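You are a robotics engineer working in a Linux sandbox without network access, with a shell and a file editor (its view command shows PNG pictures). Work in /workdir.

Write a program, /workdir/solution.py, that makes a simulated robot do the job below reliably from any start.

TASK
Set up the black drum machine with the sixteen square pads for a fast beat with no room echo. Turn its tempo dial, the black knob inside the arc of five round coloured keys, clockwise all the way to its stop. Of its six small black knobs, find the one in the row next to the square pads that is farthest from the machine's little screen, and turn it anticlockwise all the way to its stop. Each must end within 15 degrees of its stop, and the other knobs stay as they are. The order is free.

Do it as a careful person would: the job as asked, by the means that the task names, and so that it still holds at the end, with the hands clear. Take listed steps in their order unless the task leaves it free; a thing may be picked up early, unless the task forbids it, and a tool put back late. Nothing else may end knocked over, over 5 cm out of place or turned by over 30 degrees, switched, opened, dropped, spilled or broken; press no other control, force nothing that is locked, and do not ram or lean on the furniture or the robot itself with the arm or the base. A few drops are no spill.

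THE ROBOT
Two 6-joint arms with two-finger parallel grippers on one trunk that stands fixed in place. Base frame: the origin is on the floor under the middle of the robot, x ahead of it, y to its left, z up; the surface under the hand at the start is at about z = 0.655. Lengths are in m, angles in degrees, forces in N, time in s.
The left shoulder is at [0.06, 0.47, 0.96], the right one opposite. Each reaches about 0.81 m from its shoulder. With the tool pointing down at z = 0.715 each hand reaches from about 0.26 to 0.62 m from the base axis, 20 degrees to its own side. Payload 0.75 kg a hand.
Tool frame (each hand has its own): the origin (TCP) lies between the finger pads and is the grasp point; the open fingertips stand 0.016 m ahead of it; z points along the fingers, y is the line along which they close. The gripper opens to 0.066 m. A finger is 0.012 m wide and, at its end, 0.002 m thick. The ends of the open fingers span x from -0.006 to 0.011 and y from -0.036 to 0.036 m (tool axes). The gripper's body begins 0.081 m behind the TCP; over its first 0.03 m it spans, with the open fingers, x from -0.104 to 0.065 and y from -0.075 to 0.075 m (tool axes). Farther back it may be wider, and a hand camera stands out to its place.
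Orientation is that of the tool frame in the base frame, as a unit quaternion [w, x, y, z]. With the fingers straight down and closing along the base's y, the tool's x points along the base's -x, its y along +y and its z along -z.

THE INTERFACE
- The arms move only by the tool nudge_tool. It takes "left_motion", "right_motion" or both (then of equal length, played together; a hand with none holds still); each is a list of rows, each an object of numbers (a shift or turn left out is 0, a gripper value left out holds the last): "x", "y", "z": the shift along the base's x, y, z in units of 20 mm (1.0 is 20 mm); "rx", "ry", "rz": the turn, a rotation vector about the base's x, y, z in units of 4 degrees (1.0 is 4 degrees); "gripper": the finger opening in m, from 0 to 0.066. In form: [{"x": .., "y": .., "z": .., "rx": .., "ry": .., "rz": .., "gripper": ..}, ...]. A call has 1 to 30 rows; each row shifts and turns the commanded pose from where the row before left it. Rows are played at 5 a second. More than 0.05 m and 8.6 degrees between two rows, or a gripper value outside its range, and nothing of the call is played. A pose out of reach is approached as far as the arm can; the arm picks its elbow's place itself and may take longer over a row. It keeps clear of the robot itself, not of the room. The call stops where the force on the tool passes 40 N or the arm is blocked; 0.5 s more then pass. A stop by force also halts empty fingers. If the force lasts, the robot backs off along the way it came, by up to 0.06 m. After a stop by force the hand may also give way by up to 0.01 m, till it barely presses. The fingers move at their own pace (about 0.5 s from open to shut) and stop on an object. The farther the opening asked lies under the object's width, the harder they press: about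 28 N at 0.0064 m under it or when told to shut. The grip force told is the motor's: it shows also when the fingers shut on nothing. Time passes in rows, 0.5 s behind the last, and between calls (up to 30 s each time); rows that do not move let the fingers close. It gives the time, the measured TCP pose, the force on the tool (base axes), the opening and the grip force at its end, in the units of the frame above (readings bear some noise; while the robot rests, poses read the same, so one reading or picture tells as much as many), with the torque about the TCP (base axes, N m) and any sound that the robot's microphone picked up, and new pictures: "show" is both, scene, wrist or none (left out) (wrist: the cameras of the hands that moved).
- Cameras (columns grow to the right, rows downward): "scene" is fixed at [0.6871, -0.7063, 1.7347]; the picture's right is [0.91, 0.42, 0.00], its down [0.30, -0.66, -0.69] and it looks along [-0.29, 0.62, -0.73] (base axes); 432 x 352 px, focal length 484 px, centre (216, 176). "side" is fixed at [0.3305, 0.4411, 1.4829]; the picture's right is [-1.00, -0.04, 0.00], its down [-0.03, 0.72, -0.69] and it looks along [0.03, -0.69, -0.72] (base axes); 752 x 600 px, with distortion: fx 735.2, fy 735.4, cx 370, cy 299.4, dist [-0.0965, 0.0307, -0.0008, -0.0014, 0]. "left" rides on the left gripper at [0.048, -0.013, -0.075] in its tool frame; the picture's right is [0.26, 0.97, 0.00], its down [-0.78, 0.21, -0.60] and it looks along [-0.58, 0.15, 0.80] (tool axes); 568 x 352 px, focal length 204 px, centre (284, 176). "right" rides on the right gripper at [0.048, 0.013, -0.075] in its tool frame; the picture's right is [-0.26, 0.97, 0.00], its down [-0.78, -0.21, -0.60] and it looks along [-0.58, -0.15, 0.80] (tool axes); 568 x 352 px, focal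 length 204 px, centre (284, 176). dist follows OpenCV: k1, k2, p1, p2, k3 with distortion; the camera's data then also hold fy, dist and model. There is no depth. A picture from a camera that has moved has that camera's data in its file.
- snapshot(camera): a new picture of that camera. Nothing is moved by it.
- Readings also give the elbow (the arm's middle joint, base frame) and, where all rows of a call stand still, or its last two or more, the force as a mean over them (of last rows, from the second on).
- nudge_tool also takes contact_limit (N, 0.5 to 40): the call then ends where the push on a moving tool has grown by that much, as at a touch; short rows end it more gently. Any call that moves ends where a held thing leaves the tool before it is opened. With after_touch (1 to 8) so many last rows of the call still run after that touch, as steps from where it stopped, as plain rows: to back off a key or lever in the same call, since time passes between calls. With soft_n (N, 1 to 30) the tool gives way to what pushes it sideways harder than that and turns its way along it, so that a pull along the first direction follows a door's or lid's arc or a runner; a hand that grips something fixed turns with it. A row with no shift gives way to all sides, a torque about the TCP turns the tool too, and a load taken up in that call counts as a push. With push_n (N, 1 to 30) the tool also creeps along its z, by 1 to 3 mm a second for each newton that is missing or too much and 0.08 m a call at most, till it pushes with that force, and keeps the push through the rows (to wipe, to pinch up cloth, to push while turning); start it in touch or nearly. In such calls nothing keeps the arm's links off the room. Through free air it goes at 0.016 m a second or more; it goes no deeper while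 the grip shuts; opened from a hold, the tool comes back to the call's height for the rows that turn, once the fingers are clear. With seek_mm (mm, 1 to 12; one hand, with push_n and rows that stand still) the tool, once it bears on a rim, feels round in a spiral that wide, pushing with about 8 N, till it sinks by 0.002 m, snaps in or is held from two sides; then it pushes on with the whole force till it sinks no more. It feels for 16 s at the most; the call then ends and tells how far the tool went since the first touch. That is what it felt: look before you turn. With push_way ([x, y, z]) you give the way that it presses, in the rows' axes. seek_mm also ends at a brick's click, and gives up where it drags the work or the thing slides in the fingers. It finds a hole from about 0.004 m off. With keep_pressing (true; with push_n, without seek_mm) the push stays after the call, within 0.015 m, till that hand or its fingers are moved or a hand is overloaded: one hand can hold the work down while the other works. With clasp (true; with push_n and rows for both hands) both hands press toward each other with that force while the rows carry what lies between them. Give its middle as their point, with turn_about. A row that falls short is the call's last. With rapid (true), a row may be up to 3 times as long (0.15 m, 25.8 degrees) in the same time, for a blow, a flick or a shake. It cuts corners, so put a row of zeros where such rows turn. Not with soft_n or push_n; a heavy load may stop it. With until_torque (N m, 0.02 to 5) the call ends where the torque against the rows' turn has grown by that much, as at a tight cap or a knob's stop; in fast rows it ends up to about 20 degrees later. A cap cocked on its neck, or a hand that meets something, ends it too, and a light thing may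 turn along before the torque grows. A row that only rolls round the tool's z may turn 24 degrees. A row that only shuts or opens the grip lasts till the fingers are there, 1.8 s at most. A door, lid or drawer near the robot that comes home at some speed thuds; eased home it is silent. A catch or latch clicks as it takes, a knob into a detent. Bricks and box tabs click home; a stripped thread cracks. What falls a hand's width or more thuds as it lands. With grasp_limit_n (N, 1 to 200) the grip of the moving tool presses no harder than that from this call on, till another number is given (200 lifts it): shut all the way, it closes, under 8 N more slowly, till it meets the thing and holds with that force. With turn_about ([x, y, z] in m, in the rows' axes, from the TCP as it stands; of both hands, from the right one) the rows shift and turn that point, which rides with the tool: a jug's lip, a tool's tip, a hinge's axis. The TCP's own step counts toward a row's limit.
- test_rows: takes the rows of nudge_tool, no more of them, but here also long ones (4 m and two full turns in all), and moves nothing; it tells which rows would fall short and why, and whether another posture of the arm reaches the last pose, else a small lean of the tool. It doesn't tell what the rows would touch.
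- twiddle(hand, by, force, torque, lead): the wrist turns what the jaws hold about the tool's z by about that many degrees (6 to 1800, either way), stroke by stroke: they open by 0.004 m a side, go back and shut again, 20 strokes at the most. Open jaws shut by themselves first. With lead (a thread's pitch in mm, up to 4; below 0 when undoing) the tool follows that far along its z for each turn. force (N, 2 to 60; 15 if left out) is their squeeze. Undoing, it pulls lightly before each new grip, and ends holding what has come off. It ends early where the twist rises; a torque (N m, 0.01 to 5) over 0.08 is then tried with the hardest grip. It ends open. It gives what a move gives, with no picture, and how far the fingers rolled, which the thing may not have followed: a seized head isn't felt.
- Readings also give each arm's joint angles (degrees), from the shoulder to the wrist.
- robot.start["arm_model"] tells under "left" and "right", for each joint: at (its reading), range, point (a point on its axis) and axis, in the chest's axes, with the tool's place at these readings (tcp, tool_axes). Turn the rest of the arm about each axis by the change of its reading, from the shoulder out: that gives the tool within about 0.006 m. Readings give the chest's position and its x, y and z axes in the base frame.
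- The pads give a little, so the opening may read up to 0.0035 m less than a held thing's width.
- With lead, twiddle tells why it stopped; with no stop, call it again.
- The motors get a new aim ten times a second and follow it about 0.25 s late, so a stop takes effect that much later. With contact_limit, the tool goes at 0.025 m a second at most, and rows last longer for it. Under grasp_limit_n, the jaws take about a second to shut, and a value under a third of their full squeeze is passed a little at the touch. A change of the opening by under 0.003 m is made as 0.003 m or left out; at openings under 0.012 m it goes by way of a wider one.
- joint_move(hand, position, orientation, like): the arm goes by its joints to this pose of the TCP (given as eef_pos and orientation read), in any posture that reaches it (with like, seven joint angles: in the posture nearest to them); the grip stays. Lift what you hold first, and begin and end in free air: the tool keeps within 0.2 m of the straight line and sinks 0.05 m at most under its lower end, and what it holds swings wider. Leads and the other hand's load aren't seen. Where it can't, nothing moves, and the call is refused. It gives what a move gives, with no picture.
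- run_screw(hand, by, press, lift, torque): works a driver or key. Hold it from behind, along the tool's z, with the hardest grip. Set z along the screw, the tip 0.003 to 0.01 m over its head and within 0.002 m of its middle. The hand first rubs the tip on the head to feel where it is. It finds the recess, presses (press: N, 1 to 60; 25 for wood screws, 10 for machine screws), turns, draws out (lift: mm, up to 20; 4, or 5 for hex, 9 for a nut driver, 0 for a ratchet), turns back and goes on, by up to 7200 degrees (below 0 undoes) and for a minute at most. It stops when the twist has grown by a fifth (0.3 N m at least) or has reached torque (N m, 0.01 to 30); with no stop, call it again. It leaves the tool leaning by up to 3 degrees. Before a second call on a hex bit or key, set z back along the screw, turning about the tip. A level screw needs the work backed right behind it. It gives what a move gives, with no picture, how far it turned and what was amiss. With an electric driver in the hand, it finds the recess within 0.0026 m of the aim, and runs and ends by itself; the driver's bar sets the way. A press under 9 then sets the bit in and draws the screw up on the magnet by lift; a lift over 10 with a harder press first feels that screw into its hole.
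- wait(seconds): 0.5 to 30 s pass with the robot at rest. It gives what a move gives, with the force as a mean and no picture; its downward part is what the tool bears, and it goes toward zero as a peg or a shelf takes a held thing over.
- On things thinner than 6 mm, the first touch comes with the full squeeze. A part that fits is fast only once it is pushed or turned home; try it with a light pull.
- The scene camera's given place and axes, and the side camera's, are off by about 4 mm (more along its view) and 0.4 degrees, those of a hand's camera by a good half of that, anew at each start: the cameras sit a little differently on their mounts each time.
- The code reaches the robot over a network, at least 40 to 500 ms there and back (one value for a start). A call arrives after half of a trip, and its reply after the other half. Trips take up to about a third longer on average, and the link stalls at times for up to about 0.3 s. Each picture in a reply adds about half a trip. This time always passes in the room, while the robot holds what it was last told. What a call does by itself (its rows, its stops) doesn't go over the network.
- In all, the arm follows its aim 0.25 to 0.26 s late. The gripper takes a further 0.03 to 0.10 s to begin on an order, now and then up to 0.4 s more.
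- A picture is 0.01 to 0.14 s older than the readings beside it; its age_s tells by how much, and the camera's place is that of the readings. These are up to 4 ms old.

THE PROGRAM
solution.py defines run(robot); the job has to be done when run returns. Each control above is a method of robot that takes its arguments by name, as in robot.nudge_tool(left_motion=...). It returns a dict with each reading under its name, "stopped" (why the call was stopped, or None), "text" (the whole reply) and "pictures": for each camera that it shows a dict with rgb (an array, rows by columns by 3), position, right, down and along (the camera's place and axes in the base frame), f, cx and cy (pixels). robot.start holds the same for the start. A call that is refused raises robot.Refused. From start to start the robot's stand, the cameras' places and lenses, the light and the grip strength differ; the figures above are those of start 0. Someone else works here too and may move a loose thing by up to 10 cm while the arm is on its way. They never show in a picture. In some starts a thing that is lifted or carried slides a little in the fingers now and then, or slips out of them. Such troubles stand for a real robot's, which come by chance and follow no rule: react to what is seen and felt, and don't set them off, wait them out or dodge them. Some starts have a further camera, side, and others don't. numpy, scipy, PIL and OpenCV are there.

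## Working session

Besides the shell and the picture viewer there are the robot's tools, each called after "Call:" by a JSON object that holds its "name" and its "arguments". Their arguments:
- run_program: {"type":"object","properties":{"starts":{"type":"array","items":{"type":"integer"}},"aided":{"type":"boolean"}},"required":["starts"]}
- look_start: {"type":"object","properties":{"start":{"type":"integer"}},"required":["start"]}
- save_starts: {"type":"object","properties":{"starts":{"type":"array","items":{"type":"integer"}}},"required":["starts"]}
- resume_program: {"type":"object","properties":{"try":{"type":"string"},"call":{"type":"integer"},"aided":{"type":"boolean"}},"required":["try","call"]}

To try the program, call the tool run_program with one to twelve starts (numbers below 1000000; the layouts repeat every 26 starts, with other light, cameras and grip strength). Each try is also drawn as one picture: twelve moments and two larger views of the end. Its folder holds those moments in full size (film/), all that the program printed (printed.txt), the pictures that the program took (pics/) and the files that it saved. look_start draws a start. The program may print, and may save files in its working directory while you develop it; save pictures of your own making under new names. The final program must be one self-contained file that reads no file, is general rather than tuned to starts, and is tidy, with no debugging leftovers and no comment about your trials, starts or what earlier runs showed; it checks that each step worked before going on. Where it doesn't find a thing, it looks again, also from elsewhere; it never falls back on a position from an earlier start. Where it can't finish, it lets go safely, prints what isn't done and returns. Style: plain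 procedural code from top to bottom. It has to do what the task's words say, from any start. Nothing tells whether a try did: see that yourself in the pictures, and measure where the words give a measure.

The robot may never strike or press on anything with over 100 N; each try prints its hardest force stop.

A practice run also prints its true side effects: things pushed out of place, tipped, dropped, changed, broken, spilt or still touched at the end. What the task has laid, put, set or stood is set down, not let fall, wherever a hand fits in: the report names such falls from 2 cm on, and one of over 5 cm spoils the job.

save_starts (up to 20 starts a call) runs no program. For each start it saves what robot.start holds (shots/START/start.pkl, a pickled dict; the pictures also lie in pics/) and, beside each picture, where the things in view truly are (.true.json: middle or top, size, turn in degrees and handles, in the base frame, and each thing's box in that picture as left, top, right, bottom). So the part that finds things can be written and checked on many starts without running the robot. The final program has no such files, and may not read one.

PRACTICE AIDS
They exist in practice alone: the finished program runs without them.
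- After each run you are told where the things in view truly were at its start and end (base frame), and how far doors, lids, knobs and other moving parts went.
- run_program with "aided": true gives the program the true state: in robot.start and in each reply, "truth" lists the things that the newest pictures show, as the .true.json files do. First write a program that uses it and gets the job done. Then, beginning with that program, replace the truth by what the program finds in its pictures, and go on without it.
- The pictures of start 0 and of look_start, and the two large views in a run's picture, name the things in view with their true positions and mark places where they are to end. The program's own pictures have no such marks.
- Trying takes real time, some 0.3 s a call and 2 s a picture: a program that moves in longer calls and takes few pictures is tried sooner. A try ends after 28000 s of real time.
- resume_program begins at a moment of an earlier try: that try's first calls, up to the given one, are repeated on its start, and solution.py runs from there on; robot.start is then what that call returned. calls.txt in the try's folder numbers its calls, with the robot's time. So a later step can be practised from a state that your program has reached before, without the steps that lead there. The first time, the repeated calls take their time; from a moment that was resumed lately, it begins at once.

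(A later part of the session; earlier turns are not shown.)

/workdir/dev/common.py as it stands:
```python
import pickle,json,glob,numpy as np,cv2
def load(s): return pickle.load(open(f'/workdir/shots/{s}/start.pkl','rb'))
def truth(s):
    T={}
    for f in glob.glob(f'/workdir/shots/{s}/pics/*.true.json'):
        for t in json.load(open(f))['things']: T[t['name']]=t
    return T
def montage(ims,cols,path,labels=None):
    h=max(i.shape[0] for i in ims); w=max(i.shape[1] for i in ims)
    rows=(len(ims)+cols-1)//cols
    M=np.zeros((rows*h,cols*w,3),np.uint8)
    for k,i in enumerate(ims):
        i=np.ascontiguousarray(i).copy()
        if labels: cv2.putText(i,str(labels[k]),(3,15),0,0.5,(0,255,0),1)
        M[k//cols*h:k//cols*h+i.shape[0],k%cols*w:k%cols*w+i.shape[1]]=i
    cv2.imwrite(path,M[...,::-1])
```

```bash
cd /workdir; ls runs/003_start0 runs/003_start0/*/ | head -80 | tr '\n' ' '; grep -E '^(left|right) 0' runs/003_start0/printed.txt | head -15;  grep -E '^(left|right) 0' runs/003_start1/printed.txt | head -16; head -3 runs/003_start1/calls.txt | cut -c1-300; python3 -c "
import pickle
L=pickle.load(open('runs/003_start1/log.pkl','rb'))
for i in (12,13,14,15): print(L[i][:2],[l for l in L[i][2]['text'].split('\n') if not l.startswith(('chest','left_f','right_f','left_m','right_m','left_w','right_w','left_el','right_el'))])
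print(L[15][2].keys())
"
```

```text
runs/003_start0: calls.txt film film.png log.pkl pics printed.txt solution.py  runs/003_start0/film/: 00_0s.png 01_6s.png 02_13s.png 03_20s.png 04_27s.png 05_33s.png 06_33s.png 07_38s.png 08_48s.png 09_54s.png 10_59s.png 11_62s.png  runs/003_start0/pics/: 000_left.json 000_left.png 000_right.json 000_right.png 000_scene.json 000_scene.png 000_side.json 000_side.png 001_left.json 001_left.png 002_left.json 002_left.png 003_left.json 003_left.png 004_left.json 004_left.png 006_left.json 006_left.png 007_left.json 007_left.png 008_left.json 008_left.png 009_left.json 009_left.png 011_left.json 011_left.png 012_left.json 012_left.png 014_left.json 014_left.png 015_left.json 015_left.png 016_left.json 016_left.png 019_right.json 019_right.png 020_right.json 020_right.png 021_right.json 021_right.png 023_right.json 023_right.png 024_right.json 024_right.png 025_right.json 025_right.png 026_right.json 026_right.png 028_right.json 028_right.png 029_right.json 029_right.png 030_right.json 030_right.png 032_right.json 032_right.png left 0.14 0 0.066 2.2 None [-1.8  1.3  9.4] [-0.7 -0.2 -0.8] [0.3, -3.0, 6.1] [0.31, 0.27, 0.11] 0.066 [58.5, 23.4, 0.0, 77.4, -17.6, 69.4, 62.7]
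left 0.14 0 0.04 3.6 None [-1.3  1.8  7.5] [-0.6  0.  -0.5] [-2.2, 3.7, 2.0] [-0.03, -0.08, -0.07] 0.0399 [58.4, 23.6, 0.0, 77.4, -17.5, 69.4, 62.9]
left 0.14 0 0.02 5.0 None [-1.5  1.8  7.2] [-0.6  0.  -0.5] [-4.2, 6.7, 0.5] [-0.24, -0.19, -0.1] 0.0201 [58.3, 23.6, 0.0, 77.4, -17.4, 69.4, 62.8]
left 0.14 0 0.0 6.3 None [-0.6  2.   5.7] [-0.5 -0.1 -0.5] [3.1, -5.0, 4.6] [0.3, 0.27, 0.09] 0.0 [58.3, 23.6, 0.0, 77.7, -17.6, 69.1, 63.0]
left 0.09 0 0.066 7.7 None [-3.8  1.2  8.2] [-0.7 -0.4 -0.3] [1.0, -3.3, 6.3] [0.31, 0.27, 0.21] 0.0658 [57.0, 27.3, 0.0, 80.6, -18.4, 62.2, 64.0]
left 0.055 0 0.066 9.1 None [-2.8  2.   9.4] [-0.6 -0.2 -0.7] [1.3, -3.4, 6.6] [0.29, 0.26, 0.14] 0.0658 [55.6, 30.6, 0.0, 81.4, -18.9, 58.0, 63.9]
left 0.055 0 0.04 10.5 None [-2.6  2.5  8.4] [-0.5  0.  -0.5] [-1.0, 0.5, 4.5] [0.26, 0.08, 0.1] 0.0398 [55.5, 30.7, 0.0, 81.4, -18.8, 57.9, 63.9]
left 0.07 60 0.04 13.1 None [-2.9  4.7 -4.2] [ 0.2  1.8 -0.2] [-6.1, 10.1, -4.6] [-0.36, -0.2, -0.05] 0.0398 [55.5, 30.7, 0.0, 80.6, -17.2, 60.3, 2.8]
left 0.07 110 0.04 15.5 None [-2.7  4.   1. ] [0.6 2.1 0.2] [-9.4, 14.8, -0.9] [-0.42, -0.14, -0.06] 0.0398 [55.6, 30.7, 0.0, 79.6, -17.0, 61.8, -47.1]
left 0.07 -45 0.04 20.4 None [-1.7  4.1 -4.9] [ 1.  -0.3 -0.3] [3.8, -4.7, -0.5] [0.06, 0.12, 0.06] 0.0398 [56.3, 30.7, 0.0, 81.3, -19.9, 59.5, 109.8]
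left 0.07 -100 0.04 22.8 None [-2.6  4.8  0.4] [ 1.9 -0.3  0.3] [-8.3, 13.5, -1.7] [-0.41, -0.1, -0.15] 0.0398 [56.5, 30.7, 0.0, 80.2, -20.1, 61.6, 165.0]
left 0.07 170 0.04 23.9 None [-2.2  2.7  3.7] [ 27.7   2.  -74.8] [-10.8, 15.8, -0.8] [-0.3, -0.23, -0.23] 0.0398 [56.5, 30.8, 0.0, 79.3, -19.6, 62.3, 175.0]
left 0.12 0 0.066 25.2 None [ 15.8   3.7 -43.1] [-35.5  -2.4 105.1] [-9.3, 14.4, -0.4] [-0.11, -0.16, -0.04] 0.0658 [56.2, 30.9, 0.0, 78.9, -19.2, 62.5, 175.4]
right 0.14 0 0.066 30.1 None [-5.  -2.2 -0.7] [-0.3  0.6  0.3] [-17.9, -14.3, -5.3] [-0.17, 0.42, -0.13] 0.066 [41.2, 30.7, 0.0, 58.2, -12.2, 76.8, 42.0]
right 0.14 0 0.04 31.5 None [-3.7 -1.6 -0.1] [-0.   0.5  0.2] [-16.5, -14.4, -5.2] [-0.33, 0.27, -0.12] 0.0399 [41.1, 30.8, 0.0, 58.0, -12.1, 76.7, 41.9]
left 0.14 0 0.066 2.6 None [-2.7  0.7  3.5] [-0.7 -0.2 -0.6] [2.5, -3.0, 5.7] [0.2, 0.31, 0.06] 0.0661 [50.0, 21.4, 0.0, 81.8, -16.3, 64.7, 55.0]
left 0.14 0 0.04 4.2 None [-2.5  0.8  1.2] [-0.7 -0.1 -0.2] [-5.5, 6.3, 1.8] [-0.22, -0.11, -0.05] 0.04 [50.0, 21.6, 0.0, 81.8, -16.3, 64.7, 55.3]
left 0.14 0 0.02 5.8 None [-2.6  1.1  0.8] [-0.4 -0.1 -0.2] [-7.2, 8.2, -1.4] [-0.28, -0.17, -0.06] 0.0199 [49.9, 21.7, 0.0, 81.7, -16.3, 64.8, 55.3]
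left 0.14 0 0.0 7.3 None [-2.2  1.4  0.5] [-0.3 -0.1 -0.3] [1.3, -2.0, 3.8] [0.17, 0.31, 0.09] 0.0 [49.9, 21.7, 0.0, 81.7, -16.4, 64.8, 55.3]
left 0.09 0 0.066 8.9 None [-2.8  0.6  2.2] [-0.4 -0.4 -0.4] [0.9, -1.5, 5.2] [0.21, 0.29, 0.09] 0.0661 [48.5, 26.1, 0.0, 83.8, -17.3, 58.0, 56.0]
left 0.055 0 0.066 10.5 None [-2.2 -0.1  2.3] [-0.4 -0.4 -0.3] [0.1, -1.3, 4.7] [0.19, 0.24, 0.13] 0.0661 [47.4, 30.1, 0.0, 83.8, -17.9, 53.9, 56.3]
left 0.055 0 0.04 12.0 None [-2.5  0.5  0.8] [-0.3 -0.2 -0.3] [-1.9, 2.0, 3.5] [0.06, 0.07, 0.06] 0.04 [47.4, 30.2, 0.0, 83.8, -17.9, 53.9, 56.3]
left 0.07 60 0.04 14.8 None [ -4.3   6.1 -15.3] [ 1.   2.3 -0.2] [-1.8, 2.5, -5.9] [0.14, -0.07, 0.02] 0.04 [47.2, 30.2, 0.0, 83.7, -16.2, 56.5, -5.3]
left 0.07 110 0.04 17.4 None [-3.6  5.2 -9.6] [1.2 2.5 0.4] [-4.7, 4.3, -2.4] [0.16, 0.04, 0.03] 0.04 [47.2, 30.2, 0.0, 82.5, -16.0, 58.0, -55.2]
left 0.07 -45 0.04 22.5 None [ -2.8   4.3 -12.7] [1.3 0.4 0. ] [8.2, -7.7, -2.6] [-0.19, 0.04, -0.01] 0.04 [47.8, 30.1, 0.0, 83.8, -18.4, 56.0, 101.7]
left 0.07 -100 0.04 25.1 None [-4.4  5.4 -9.4] [2.4 0.7 0.5] [-5.3, 7.8, -4.9] [-0.33, -0.09, -0.1] 0.04 [48.1, 30.0, 0.0, 83.2, -18.8, 57.6, 157.0]
left 0.07 170 0.04 26.5 None [-3.9  3.5 -5.4] [ 24.9   2.9 -67.3] [-8.0, 7.8, -2.9] [-0.06, -0.18, -0.15] 0.04 [48.1, 30.0, 0.0, 82.3, -18.1, 58.5, 175.0]
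left 0.12 0 0.066 27.9 None [ 14.4   4.  -50.5] [-37.1  -2.2 113.1] [-9.5, 8.4, -3.4] [-0.14, -0.26, -0.17] 0.0661 [47.7, 30.1, 0.0, 81.8, -17.4, 58.8, 175.0]
right 0.14 0 0.066 33.4 None [-33.   -2.9  -1.9] [0.2 2.9 0.4] [-7.4, -6.1, -0.1] [0.31, -0.23, 0.03] 0.0661 [42.9, 54.5, 0.0, 14.3, -10.5, 98.4, 39.7]
right 0.14 0 0.04 35.0 None [-32.5  -2.6  -1.4] [0.2 2.8 0.4] [-7.0, -5.2, 0.5] [0.23, -0.05, 0.05] 0.04 [42.9, 54.5, 0.0, 14.0, -10.6, 98.4, 39.6]
right 0.14 0 0.02 36.5 None [-32.3  -2.7  -1.3] [0.3 2.8 0.4] [-5.1, -5.7, 0.3] [0.19, -0.02, 0.06] 0.0199 [42.8, 54.5, 0.0, 14.1, -10.6, 98.3, 39.6]
1 2.6 s nudge_tool
2 4.2 s nudge_tool
3 5.8 s nudge_tool
('left', (0.07, 170, 0.04)) ['time: 26.5', 'left_eef_pos: [0.4429, 0.1228, 0.8866]', 'left_orientation: [-0.102, 0.849, -0.503, 0.125]', 'left_joint angles: [48.1, 30.0, 0.0, 82.3, -18.1, 58.5, 175.0]', 'left hand out of reach, approached as far as the arm can: row 3 (row 3: joint 6 at its end (1 is at the shoulder); short by 0.001 m and 4.0 degrees)', 'right_eef_pos: [0.3328, -0.1219, 1.001]', 'right_orientation: [-0.002, 0.0, 1.0, -0.003]', 'right_joint angles: [51.9, 17.1, 0.0, 78.4, 0.0, 85.0, 51.9]', "left joints allow a turn about the tool's z of: [350.0, 0.0]"]
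('left', (0.12, 0, 0.066)) ['time: 27.9', 'left_eef_pos: [0.4447, 0.1228, 0.8887]', 'left_orientation: [-0.097, 0.853, -0.498, 0.125]', 'left_joint angles: [47.7, 30.1, 0.0, 81.8, -17.4, 58.8, 175.0]', 'left hand out of reach, approached as far as the arm can: row 1 (row 1: joint 6 at its end (1 is at the shoulder); short by 0.002 m and 7.0 degrees)', 'right_eef_pos: [0.3328, -0.1219, 1.0011]', 'right_orientation: [-0.002, 0.0, 1.0, -0.003]', 'right_joint angles: [51.9, 17.1, 0.0, 78.4, 0.0, 85.0, 51.9]', "left joints allow a turn about the tool's z of: [350.0, 0.0]"]
('left', '') ['time: 30.9', 'left_eef_pos: [0.3282, 0.1737, 1.047]', 'left_orientation: [-0.015, 0.863, -0.504, -0.031]', 'left_joint angles: [48.1, 10.5, 0.0, 79.1, -0.6, 94.4, 167.4]', 'right_eef_pos: [0.3328, -0.1219, 1.0011]', 'right_orientation: [-0.002, 0.0, 1.0, -0.003]', 'right_joint angles: [51.9, 17.1, 0.0, 78.4, 0.0, 85.0, 51.9]', "left joints allow a turn about the tool's z of: [340.0, 0.0]"]
('right', (0.14, 0, 0.066)) ['time: 33.4', 'left_eef_pos: [0.3287, 0.174, 1.0479]', 'left_orientation: [-0.015, 0.863, -0.504, -0.031]', 'left_joint angles: [48.1, 10.5, 0.0, 78.9, -0.6, 94.4, 167.4]', 'right_eef_pos: [0.5256, -0.0873, 1.0032]', 'right_orientation: [0.143, -0.004, 0.99, 0.007]', 'right_joint angles: [42.9, 54.5, 0.0, 14.3, -10.5, 98.4, 39.7]', 'right hand out of reach, approached as far as the arm can: row 9 (row 9: the arm is stretched; short by 0.007 m and 1.0 degrees)', "right joints allow a turn about the tool's z of: [130.0, -210.0]"]
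dict_keys(['stopped', 'text', 'time', 'left_eef_pos', 'left_orientation', 'left_force', 'left_ft_torque', 'left_width', 'left_finger_force', 'left_joint angles', 'left_elbow', 'right_eef_pos', 'right_orientation', 'right_force', 'right_ft_torque', 'right_width', 'right_finger_force', 'right_joint angles', 'right_elbow', 'right hand out of reach, approached as far as the arm can', "right joints allow a turn about the tool's z of", 'chest position', 'chest axes', 'truth', 'pictures'])
```

View /workdir/runs/003_start1/film.png

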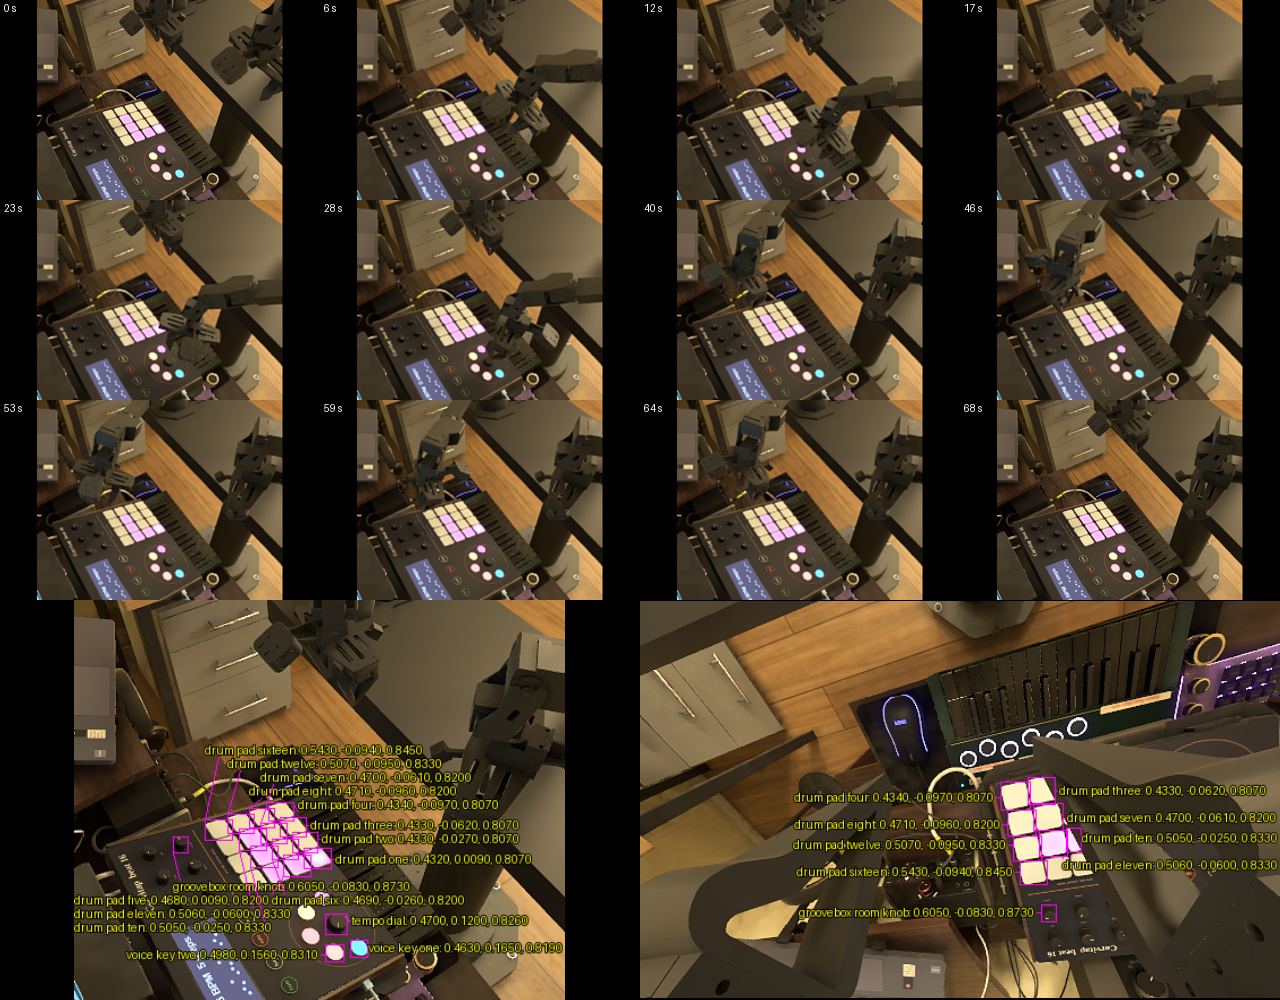

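```bash
cd /workdir/dev; cat >> common.py <<'E'
from scipy.spatial.transform import Rotation as Ro
np.set_printoptions(precision=3,suppress=True,linewidth=200)
def pose(r,h): return np.array(r[h+'_eef_pos']), Ro.from_quat(r[h+'_orientation'],scalar_first=True).as_matrix()
def fk(m,q,chest=np.array([0,0,.96])):
    p=np.array(m['tcp']);R=np.array(m['tool_axes']).T
    for i in reversed(range(7)):
        a=np.array(m['axis'][i]);o=np.array(m['point'][i])
        Q=Ro.from_rotvec(a*np.radians(q[i]-m['at'][i])).as_matrix()
        p=o+Q@(p-o);R=Q@R
    return p+chest,R
def ik(m,p,R,q0):
    from scipy.optimize import least_squares
    def f(q):
        a,B=fk(m,np.insert(q,2,0));return np.r_[(a-p)*1000,Ro.from_matrix(B@R.T).as_rotvec()*200]
    return np.insert(least_squares(f,np.delete(q0,2)).x,2,0)
def gam(i,g=0.6): return (255*(i/255.)**g).astype(np.uint8)
E
python3 -c "
from common import *
for s in (0,1):
  L=pickle.load(open(f'../runs/003_start{s}/log.pkl','rb'));M=L[0][2]['arm_model'];T={t['name']:t for t in L[0][2]['truth']}
  for h,tag,r in L[1:]:
    q=np.array(r[h+'_joint angles']);p,R=pose(r,h);a,B=fk(M[h],q)
    if not tag or (s==1 and h=='right'): continue
    k=T['tempo dial' if h=='left' else 'groovebox room knob'];z=np.array(k['axis']); z/=np.linalg.norm(z); c=np.array(k['centre'])
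    y=np.array([0,1.,0]); y-=z*(y@z); y/=np.linalg.norm(y); R0=np.c_[np.cross(y,z),y,z]
    qc=ik(M[h],c-z*tag[0],R0@Ro.from_euler('z',tag[1],degrees=True).as_matrix(),q)
    print(h,tag,((a-p)*1000).round(1),Ro.from_matrix(B@R.T).as_rotvec(degrees=True).round(1),np.delete(q-qc,2).round(1))
L=pickle.load(open(f'../runs/003_start0/log.pkl','rb'))
idx=[2,4,6,7,8,10,15,20,21,22,23,26]
montage([gam(L[i][2]['pictures'][L[i][0]]['rgb'],.75) for i in idx],3,'m.png',[L[i][:2] for i in idx])
"
```

```text
left (0.14, 0, 0.066) [-0.1 -0.2 -0.4] [ 0.1 -0.   0. ] [ 0.  -1.3  0.4  0.3  0.1 -0.8]
left (0.14, 0, 0.04) [-0.2 -0.3 -0.3] [ 0.1 -0.1  0.1] [-0.1 -1.1  0.4  0.4  0.1 -0.6]
left (0.14, 0, 0.02) [ 0.5  0.1 -0.1] [0.  0.  0.1] [-0.2 -1.1  0.4  0.5  0.1 -0.7]
left (0.14, 0, 0.0) [-0.1  0.3  0. ] [-0.  -0.   0.2] [-0.2 -1.1  0.7  0.3 -0.2 -0.5]
left (0.09, 0, 0.066) [-0.1 -0.3 -0.3] [ 0.1  0.1 -0. ] [ 0.2 -1.6  1.1  0.1 -0.3 -0.1]
left (0.055, 0, 0.066) [ 0.3  0.3 -0.1] [0.  0.  0.1] [ 0.  -1.7  1.2  0.2 -0.2 -0.6]
left (0.055, 0, 0.04) [ 0.6  0.1 -0.1] [-0.1 -0.2  0.1] [-0.1 -1.6  1.2  0.3 -0.3 -0.6]
left (0.07, 60, 0.04) [ 0.6 -0.2  0.3] [ 0. -0.  0.] [-0.6 -0.1  0.6  1.7  0.3 -1.5]
left (0.07, 110, 0.04) [-0.2 -0.  -0.3] [-0.  -0.   0.1] [-0.5 -0.1 -0.4  1.9  1.8 -1.5]
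left (0.07, -45, 0.04) [-0.1 -0.  -0.1] [-0.1 -0.   0. ] [ 0.2 -0.1  1.3 -1.1 -0.5  0.5]
left (0.07, -100, 0.04) [ 0.1  0.3 -0.1] [0.  0.1 0. ] [ 0.4 -0.1  0.2 -1.2  1.7  0.7]
left (0.07, 170, 0.04) [-0.2  0.2 -0.1] [ 0.   0.  -0.1] [  0.4   0.   -0.7  -0.6   2.3 -79.4]
left (0.12, 0, 0.066) [ 0.1 -0.1  0.3] [-0.   0.   0.1] [ -1.6   4.7   0.7  -1.1  -4.  111.6]
right (0.14, 0, 0.066) [-0.   0.4 -0.2] [ 0. -0. -0.] [ 0.1 -0.9  1.5  0.2 -0.1 -0.2]
right (0.14, 0, 0.04) [-0.2 -0.1 -0.6] [-0.   0.   0.1] [ 0.  -0.8  1.3  0.3 -0.2 -0.3]
right (0.14, 0, 0.02) [-0.1  0.  -0. ] [0. 0. 0.] [ 0.  -0.8  1.2  0.1 -0.4 -0.3]
right (0.14, 0, 0.0) [-0.2  0.  -0. ] [0. 0. 0.] [ 0.  -0.8  1.2  0.1 -0.4 -0.3]
right (0.09, 0, 0.066) [0.2 0.1 0.4] [ 0.1 -0.   0. ] [-0.  -0.9  0.8  0.3 -0.6 -0.6]
right (0.055, 0, 0.066) [-0.5 -0.2 -0.4] [0.  0.1 0. ] [ 0.  -0.9  0.9  0.5 -0.4 -0.7]
right (0.055, 0, 0.04) [-0.4  0.3  0.7] [ 0.1  0.  -0. ] [ 0.  -0.6  0.8  0.5 -0.3 -0.4]
right (0.07, 60, 0.04) [ 0.4 -0.1  0.5] [-0.  -0.1 -0.1] [ 0.1  0.9  1.1 -1.  -0.3  0.4]
right (0.07, 110, 0.04) [-0.1 -0.4 -0.2] [-0.   0.1 -0.1] [ 0.2  0.9 -0.1 -1.   1.3  0.5]
right (0.07, -45, 0.04) [-0.2  0.3 -0.2] [ 0.1 -0.  -0.1] [-0.1  0.8  1.1  0.8 -0.5 -0.1]
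right (0.07, -100, 0.04) [-0.1 -0.1  0.3] [ 0.1 -0.  -0.1] [-0.2  0.7  0.3  1.3  0.8 -0.6]
right (0.07, -170, 0.04) [ 0.   0.1 -0.4] [ 0.  0. -0.] [-0.2  1.1 -1.8  0.6  2.8 -0.3]
right (0.12, 0, 0.066) [ 0.  -0.3 -0.2] [ 0.  -0.1  0. ] [-0.1  1.2  2.   0.1 -1.8 -0.1]
left (0.14, 0, 0.066) [-0.3 -0.2 -0.7] [ 0.1 -0.  -0. ] [ 0.1 -1.1  1.2  0.2 -0.9 -0.3]
left (0.14, 0, 0.04) [-0.5 -0.3 -0.2] [ 0.1 -0.  -0.1] [ 0.1 -0.9  1.2  0.2 -0.9 -0. ]
left (0.14, 0, 0.02) [ 0.3  0.  -0.1] [-0.1  0.1 -0. ] [-0.  -0.8  1.1  0.2 -0.8 -0. ]
left (0.14, 0, 0.0) [ 0.1 -0.1  0.3] [-0.1 -0.   0.1] [-0.  -0.8  1.1  0.1 -0.8 -0. ]
left (0.09, 0, 0.066) [-0.4  0.2 -0.1] [-0.1 -0.   0.1] [ 0.2 -1.   1.4 -0.1 -0.9  0.2]
left (0.055, 0, 0.066) [ 0.   0.3 -0.1] [-0.1 -0.  -0. ] [ 0.1 -0.8  1.  -0.1 -0.8  0.1]
left (0.055, 0, 0.04) [ 0.2 -0.2  0.5] [-0.1 -0.1 -0. ] [ 0.1 -0.7  1.  -0.1 -0.8  0.1]
left (0.07, 60, 0.04) [-0.1 -0.   0.2] [-0.1  0.   0. ] [-0.5  0.9  1.   1.4 -0.  -1.4]
left (0.07, 110, 0.04) [0.2 0.1 0.1] [-0.1 -0.  -0. ] [-0.5  0.9 -0.2  1.6  1.5 -1.3]
left (0.07, -45, 0.04) [ 0.5  0.2 -0. ] [0.1 0.  0. ] [ 0.1  0.9  1.1 -0.9 -0.4  0.7]
left (0.07, -100, 0.04) [ 0.6 -0.   0.4] [-0.1 -0.1 -0.1] [ 0.4  0.8  0.4 -1.2  1.2  0.9]
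left (0.07, 170, 0.04) [-0.1 -0.2  0.2] [-0.  0. -0.] [  0.4   0.8  -0.4  -0.5   2.1 -71.1]
left (0.12, 0, 0.066) [ 0.1  0.4 -0.8] [0.1 0.1 0.1] [ -1.6   5.9   0.3  -0.6  -4.  119.5]
```

View /workdir/dev/m.png

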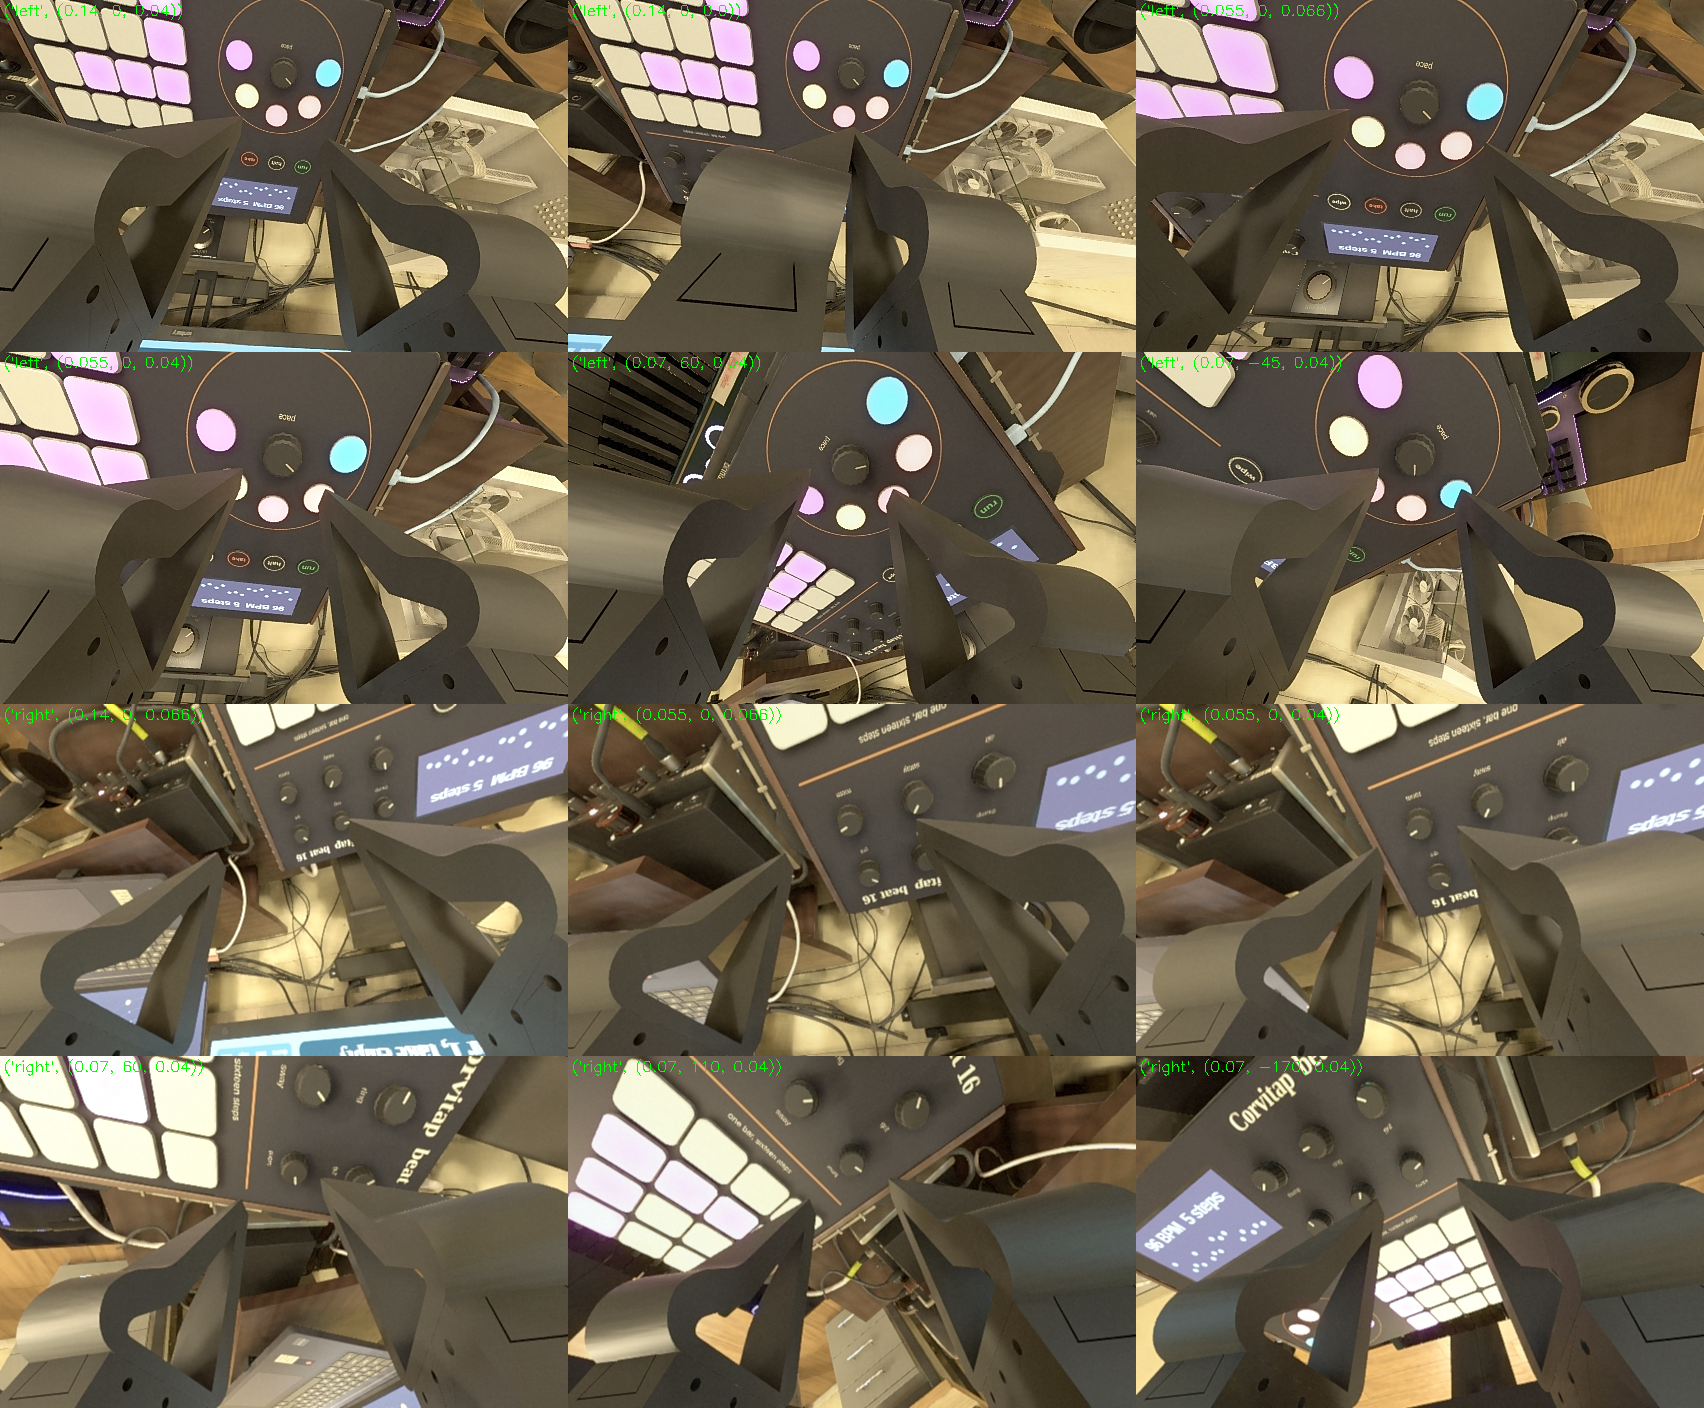

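```bash
cd /workdir; cat > solution.py <<'E'
import pickle, numpy as np
from scipy.spatial.transform import Rotation as Ro
from scipy.optimize import least_squares
LOG=[]
def pose(r,h): return np.array(r[h+'_eef_pos']), Ro.from_quat(r[h+'_orientation'],scalar_first=True).as_matrix()
def fk(m,q,chest=np.array([0,0,.96])):
    p=np.array(m['tcp']);R=Ro.from_matrix(np.array(m['tool_axes']).T).as_matrix()
    for i in reversed(range(7)):
        a=np.array(m['axis'][i]);o=np.array(m['point'][i])
        Q=Ro.from_rotvec(a*np.radians(q[i]-m['at'][i])).as_matrix()
        p=o+Q@(p-o);R=Q@R
    return p+chest,R
def ik(m,p,R,q0):
    def f(q):
        a,B=fk(m,np.insert(q,2,0));return np.r_[(a-p)*1000,Ro.from_matrix(B@R.T).as_rotvec()*200]
    return np.insert(least_squares(f,np.delete(q0,2)).x,2,0)
def move(robot,h,dp,rv,g=None,show='none',still=0):
    n=int(max(1,np.ceil(np.linalg.norm(dp)/0.025),np.ceil(np.degrees(np.linalg.norm(rv))/8)))
    row=dict(zip(('x','y','z','rx','ry','rz'),[float(v) for v in np.r_[dp/0.02,np.degrees(rv)/4]/n]))
    if g is not None: row['gripper']=g
    return robot.nudge_tool(**{h+'_motion':[row]*n+[{'x':0}]*still},show=show)
def run(robot):
    r=robot.start; LOG.append(('', 'start', r,None))
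    T={t['name']:t for t in r['truth']}
    for h,name in (('left','tempo dial'),('right','groovebox room knob')):
        m=robot.start['arm_model'][h]
        k=T[name]; z=np.array(k['axis']); z/=np.linalg.norm(z); c=np.array(k['centre'])
        if h=='right':
            z=z+np.array([.12,.14,0]); z/=np.linalg.norm(z)
        y=np.array([0,1.,0]); y-=z*(y@z); y/=np.linalg.norm(y); R0=np.c_[np.cross(y,z),y,z]
        p0,Rs=pose(r,h)
        cp,cR=c-z*0.085,R0
        r=robot.joint_move(hand=h,position=cp.tolist(),orientation=Ro.from_matrix(cR).as_quat(scalar_first=True).tolist())
        q=ik(m,cp,cR,np.array(r[h+'_joint angles'])); LOG.append((h,'jm',r,q.copy()))
        for i in range(3):
            r=robot.wait(seconds=1); LOG.append((h,'wait',r,q.copy()))
        for g in (.066,.05,.036,.028,0.):
            r=move(robot,h,np.zeros(3),np.zeros(3),g,'wrist',2); LOG.append((h,f'g{g}',r,q.copy()))
        d=np.array([1,1,0,-1,1,-1,1.])
        for st in [.5]*5+[-.5]*10+[.5]*8+[0,0,-3,0,2,-2,2.5,-2.5,0,0]:
            q=q+d*st; p,R=fk(m,q)
            r=move(robot,h,p-cp,Ro.from_matrix(R@cR.T).as_rotvec(),.036,'wrist' if len(LOG)%2 else 'none'); cp,cR=p,R
            LOG.append((h,st,r,q.copy()))
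        r=robot.joint_move(hand=h,position=p0.tolist(),orientation=[0,0,1,0]); LOG.append((h,'back',r,None))
    pickle.dump(LOG,open('log.pkl','wb'))
E
```

```text
(no output)
```

Call:
{"name": "run_program", "arguments": {"starts": [4], "aided": true}}

```text
start 4: the program ran to its end; ended at 88 s after 86 calls; force stops 0; side effects: none; picture: runs/004_start4/film.png
truly, at the start (base frame, m): tempo dial middle [0.47, 0.12, 0.826], turned to 81.0 degrees (shut 0.0, open 270.0); groovebox room knob middle [0.605, -0.083, 0.873], turned to 210.0 degrees (shut 0.0, open 270.0); drum pad four middle [0.434, -0.097, 0.807], slid to -0.0 (shut 0.0, open 0.002); drum pad eight middle [0.471, -0.096, 0.82], slid to -0.0 (shut 0.0, open 0.002); drum pad three middle [0.433, -0.062, 0.807], slid to -0.0 (shut 0.0, open 0.002); drum pad seven middle [0.47, -0.061, 0.82], slid to -0.0 (shut 0.0, open 0.002); drum pad twelve middle [0.507, -0.095, 0.833], slid to -0.0 (shut 0.0, open 0.002); drum pad two middle [0.433, -0.027, 0.807], slid to -0.0 (shut 0.0, open 0.002); drum pad eleven middle [0.506, -0.06, 0.833], slid to -0.0 (shut 0.0, open 0.002); drum pad six middle [0.469, -0.026, 0.82], slid to -0.0 (shut 0.0, open 0.002); drum pad sixteen middle [0.543, -0.095, 0.845], slid to -0.0 (shut 0.0, open 0.002); drum pad ten middle [0.505, -0.025, 0.833], slid to -0.0 (shut 0.0, open 0.002); drum pad one middle [0.432, 0.008, 0.807], slid to -0.0 (shut 0.0, open 0.002); drum pad fifteen middle [0.542, -0.059, 0.845], slid to -0.0 (shut 0.0, open 0.002); drum pad five middle [0.468, 0.009, 0.82], slid to -0.0 (shut 0.0, open 0.002); drum pad fourteen middle [0.541, -0.024, 0.845], slid to -0.0 (shut 0.0, open 0.002)
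truly, at the end (base frame, m): tempo dial middle [0.47, 0.12, 0.826], turned to 81.0 degrees (shut 0.0, open 270.0); groovebox room knob middle [0.605, -0.083, 0.873], turned to 210.0 degrees (shut 0.0, open 270.0); drum pad four middle [0.434, -0.097, 0.807], slid to -0.0 (shut 0.0, open 0.002); drum pad eight middle [0.471, -0.096, 0.82], slid to -0.0 (shut 0.0, open 0.002); drum pad three middle [0.433, -0.062, 0.807], slid to -0.0 (shut 0.0, open 0.002); drum pad seven middle [0.47, -0.061, 0.82], slid to -0.0 (shut 0.0, open 0.002); drum pad twelve middle [0.507, -0.095, 0.833], slid to -0.0 (shut 0.0, open 0.002); drum pad two middle [0.433, -0.027, 0.807], slid to -0.0 (shut 0.0, open 0.002); drum pad eleven middle [0.506, -0.06, 0.833], slid to -0.0 (shut 0.0, open 0.002); drum pad six middle [0.469, -0.026, 0.82], slid to -0.0 (shut 0.0, open 0.002); drum pad sixteen middle [0.543, -0.095, 0.845], slid to -0.0 (shut 0.0, open 0.002); drum pad ten middle [0.505, -0.025, 0.833], slid to -0.0 (shut 0.0, open 0.002); drum pad one middle [0.432, 0.008, 0.807], slid to -0.0 (shut 0.0, open 0.002); drum pad fifteen middle [0.542, -0.059, 0.845], slid to -0.0 (shut 0.0, open 0.002); drum pad five middle [0.468, 0.009, 0.82], slid to -0.0 (shut 0.0, open 0.002); drum pad fourteen middle [0.541, -0.024, 0.845], slid to -0.0 (shut 0.0, open 0.002)
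truly, parts that move: tempo dial turns from 0 (shut) to 270 (open) degrees: 81 at the start, 81 to 81 on the way, 81 at the end; groovebox room knob turns from 0 (shut) to 270 (open) degrees: 210 at the start, 210 to 210 on the way, 210 at the end; drum pad four slides from 0 (shut) to 2 (open) mm: -0 at the start, -0 to -0 on the way, -0 at the end; drum pad eight slides from 0 (shut) to 2 (open) mm: -0 at the start, -0 to -0 on the way, -0 at the end; drum pad three slides from 0 (shut) to 2 (open) mm: -0 at the start, -0 to -0 on the way, -0 at the end; drum pad seven slides from 0 (shut) to 2 (open) mm: -0 at the start, -0 to -0 on the way, -0 at the end; drum pad twelve slides from 0 (shut) to 2 (open) mm: -0 at the start, -0 to -0 on the way, -0 at the end; drum pad two slides from 0 (shut) to 2 (open) mm: -0 at the start, -0 to -0 on the way, -0 at the end
```

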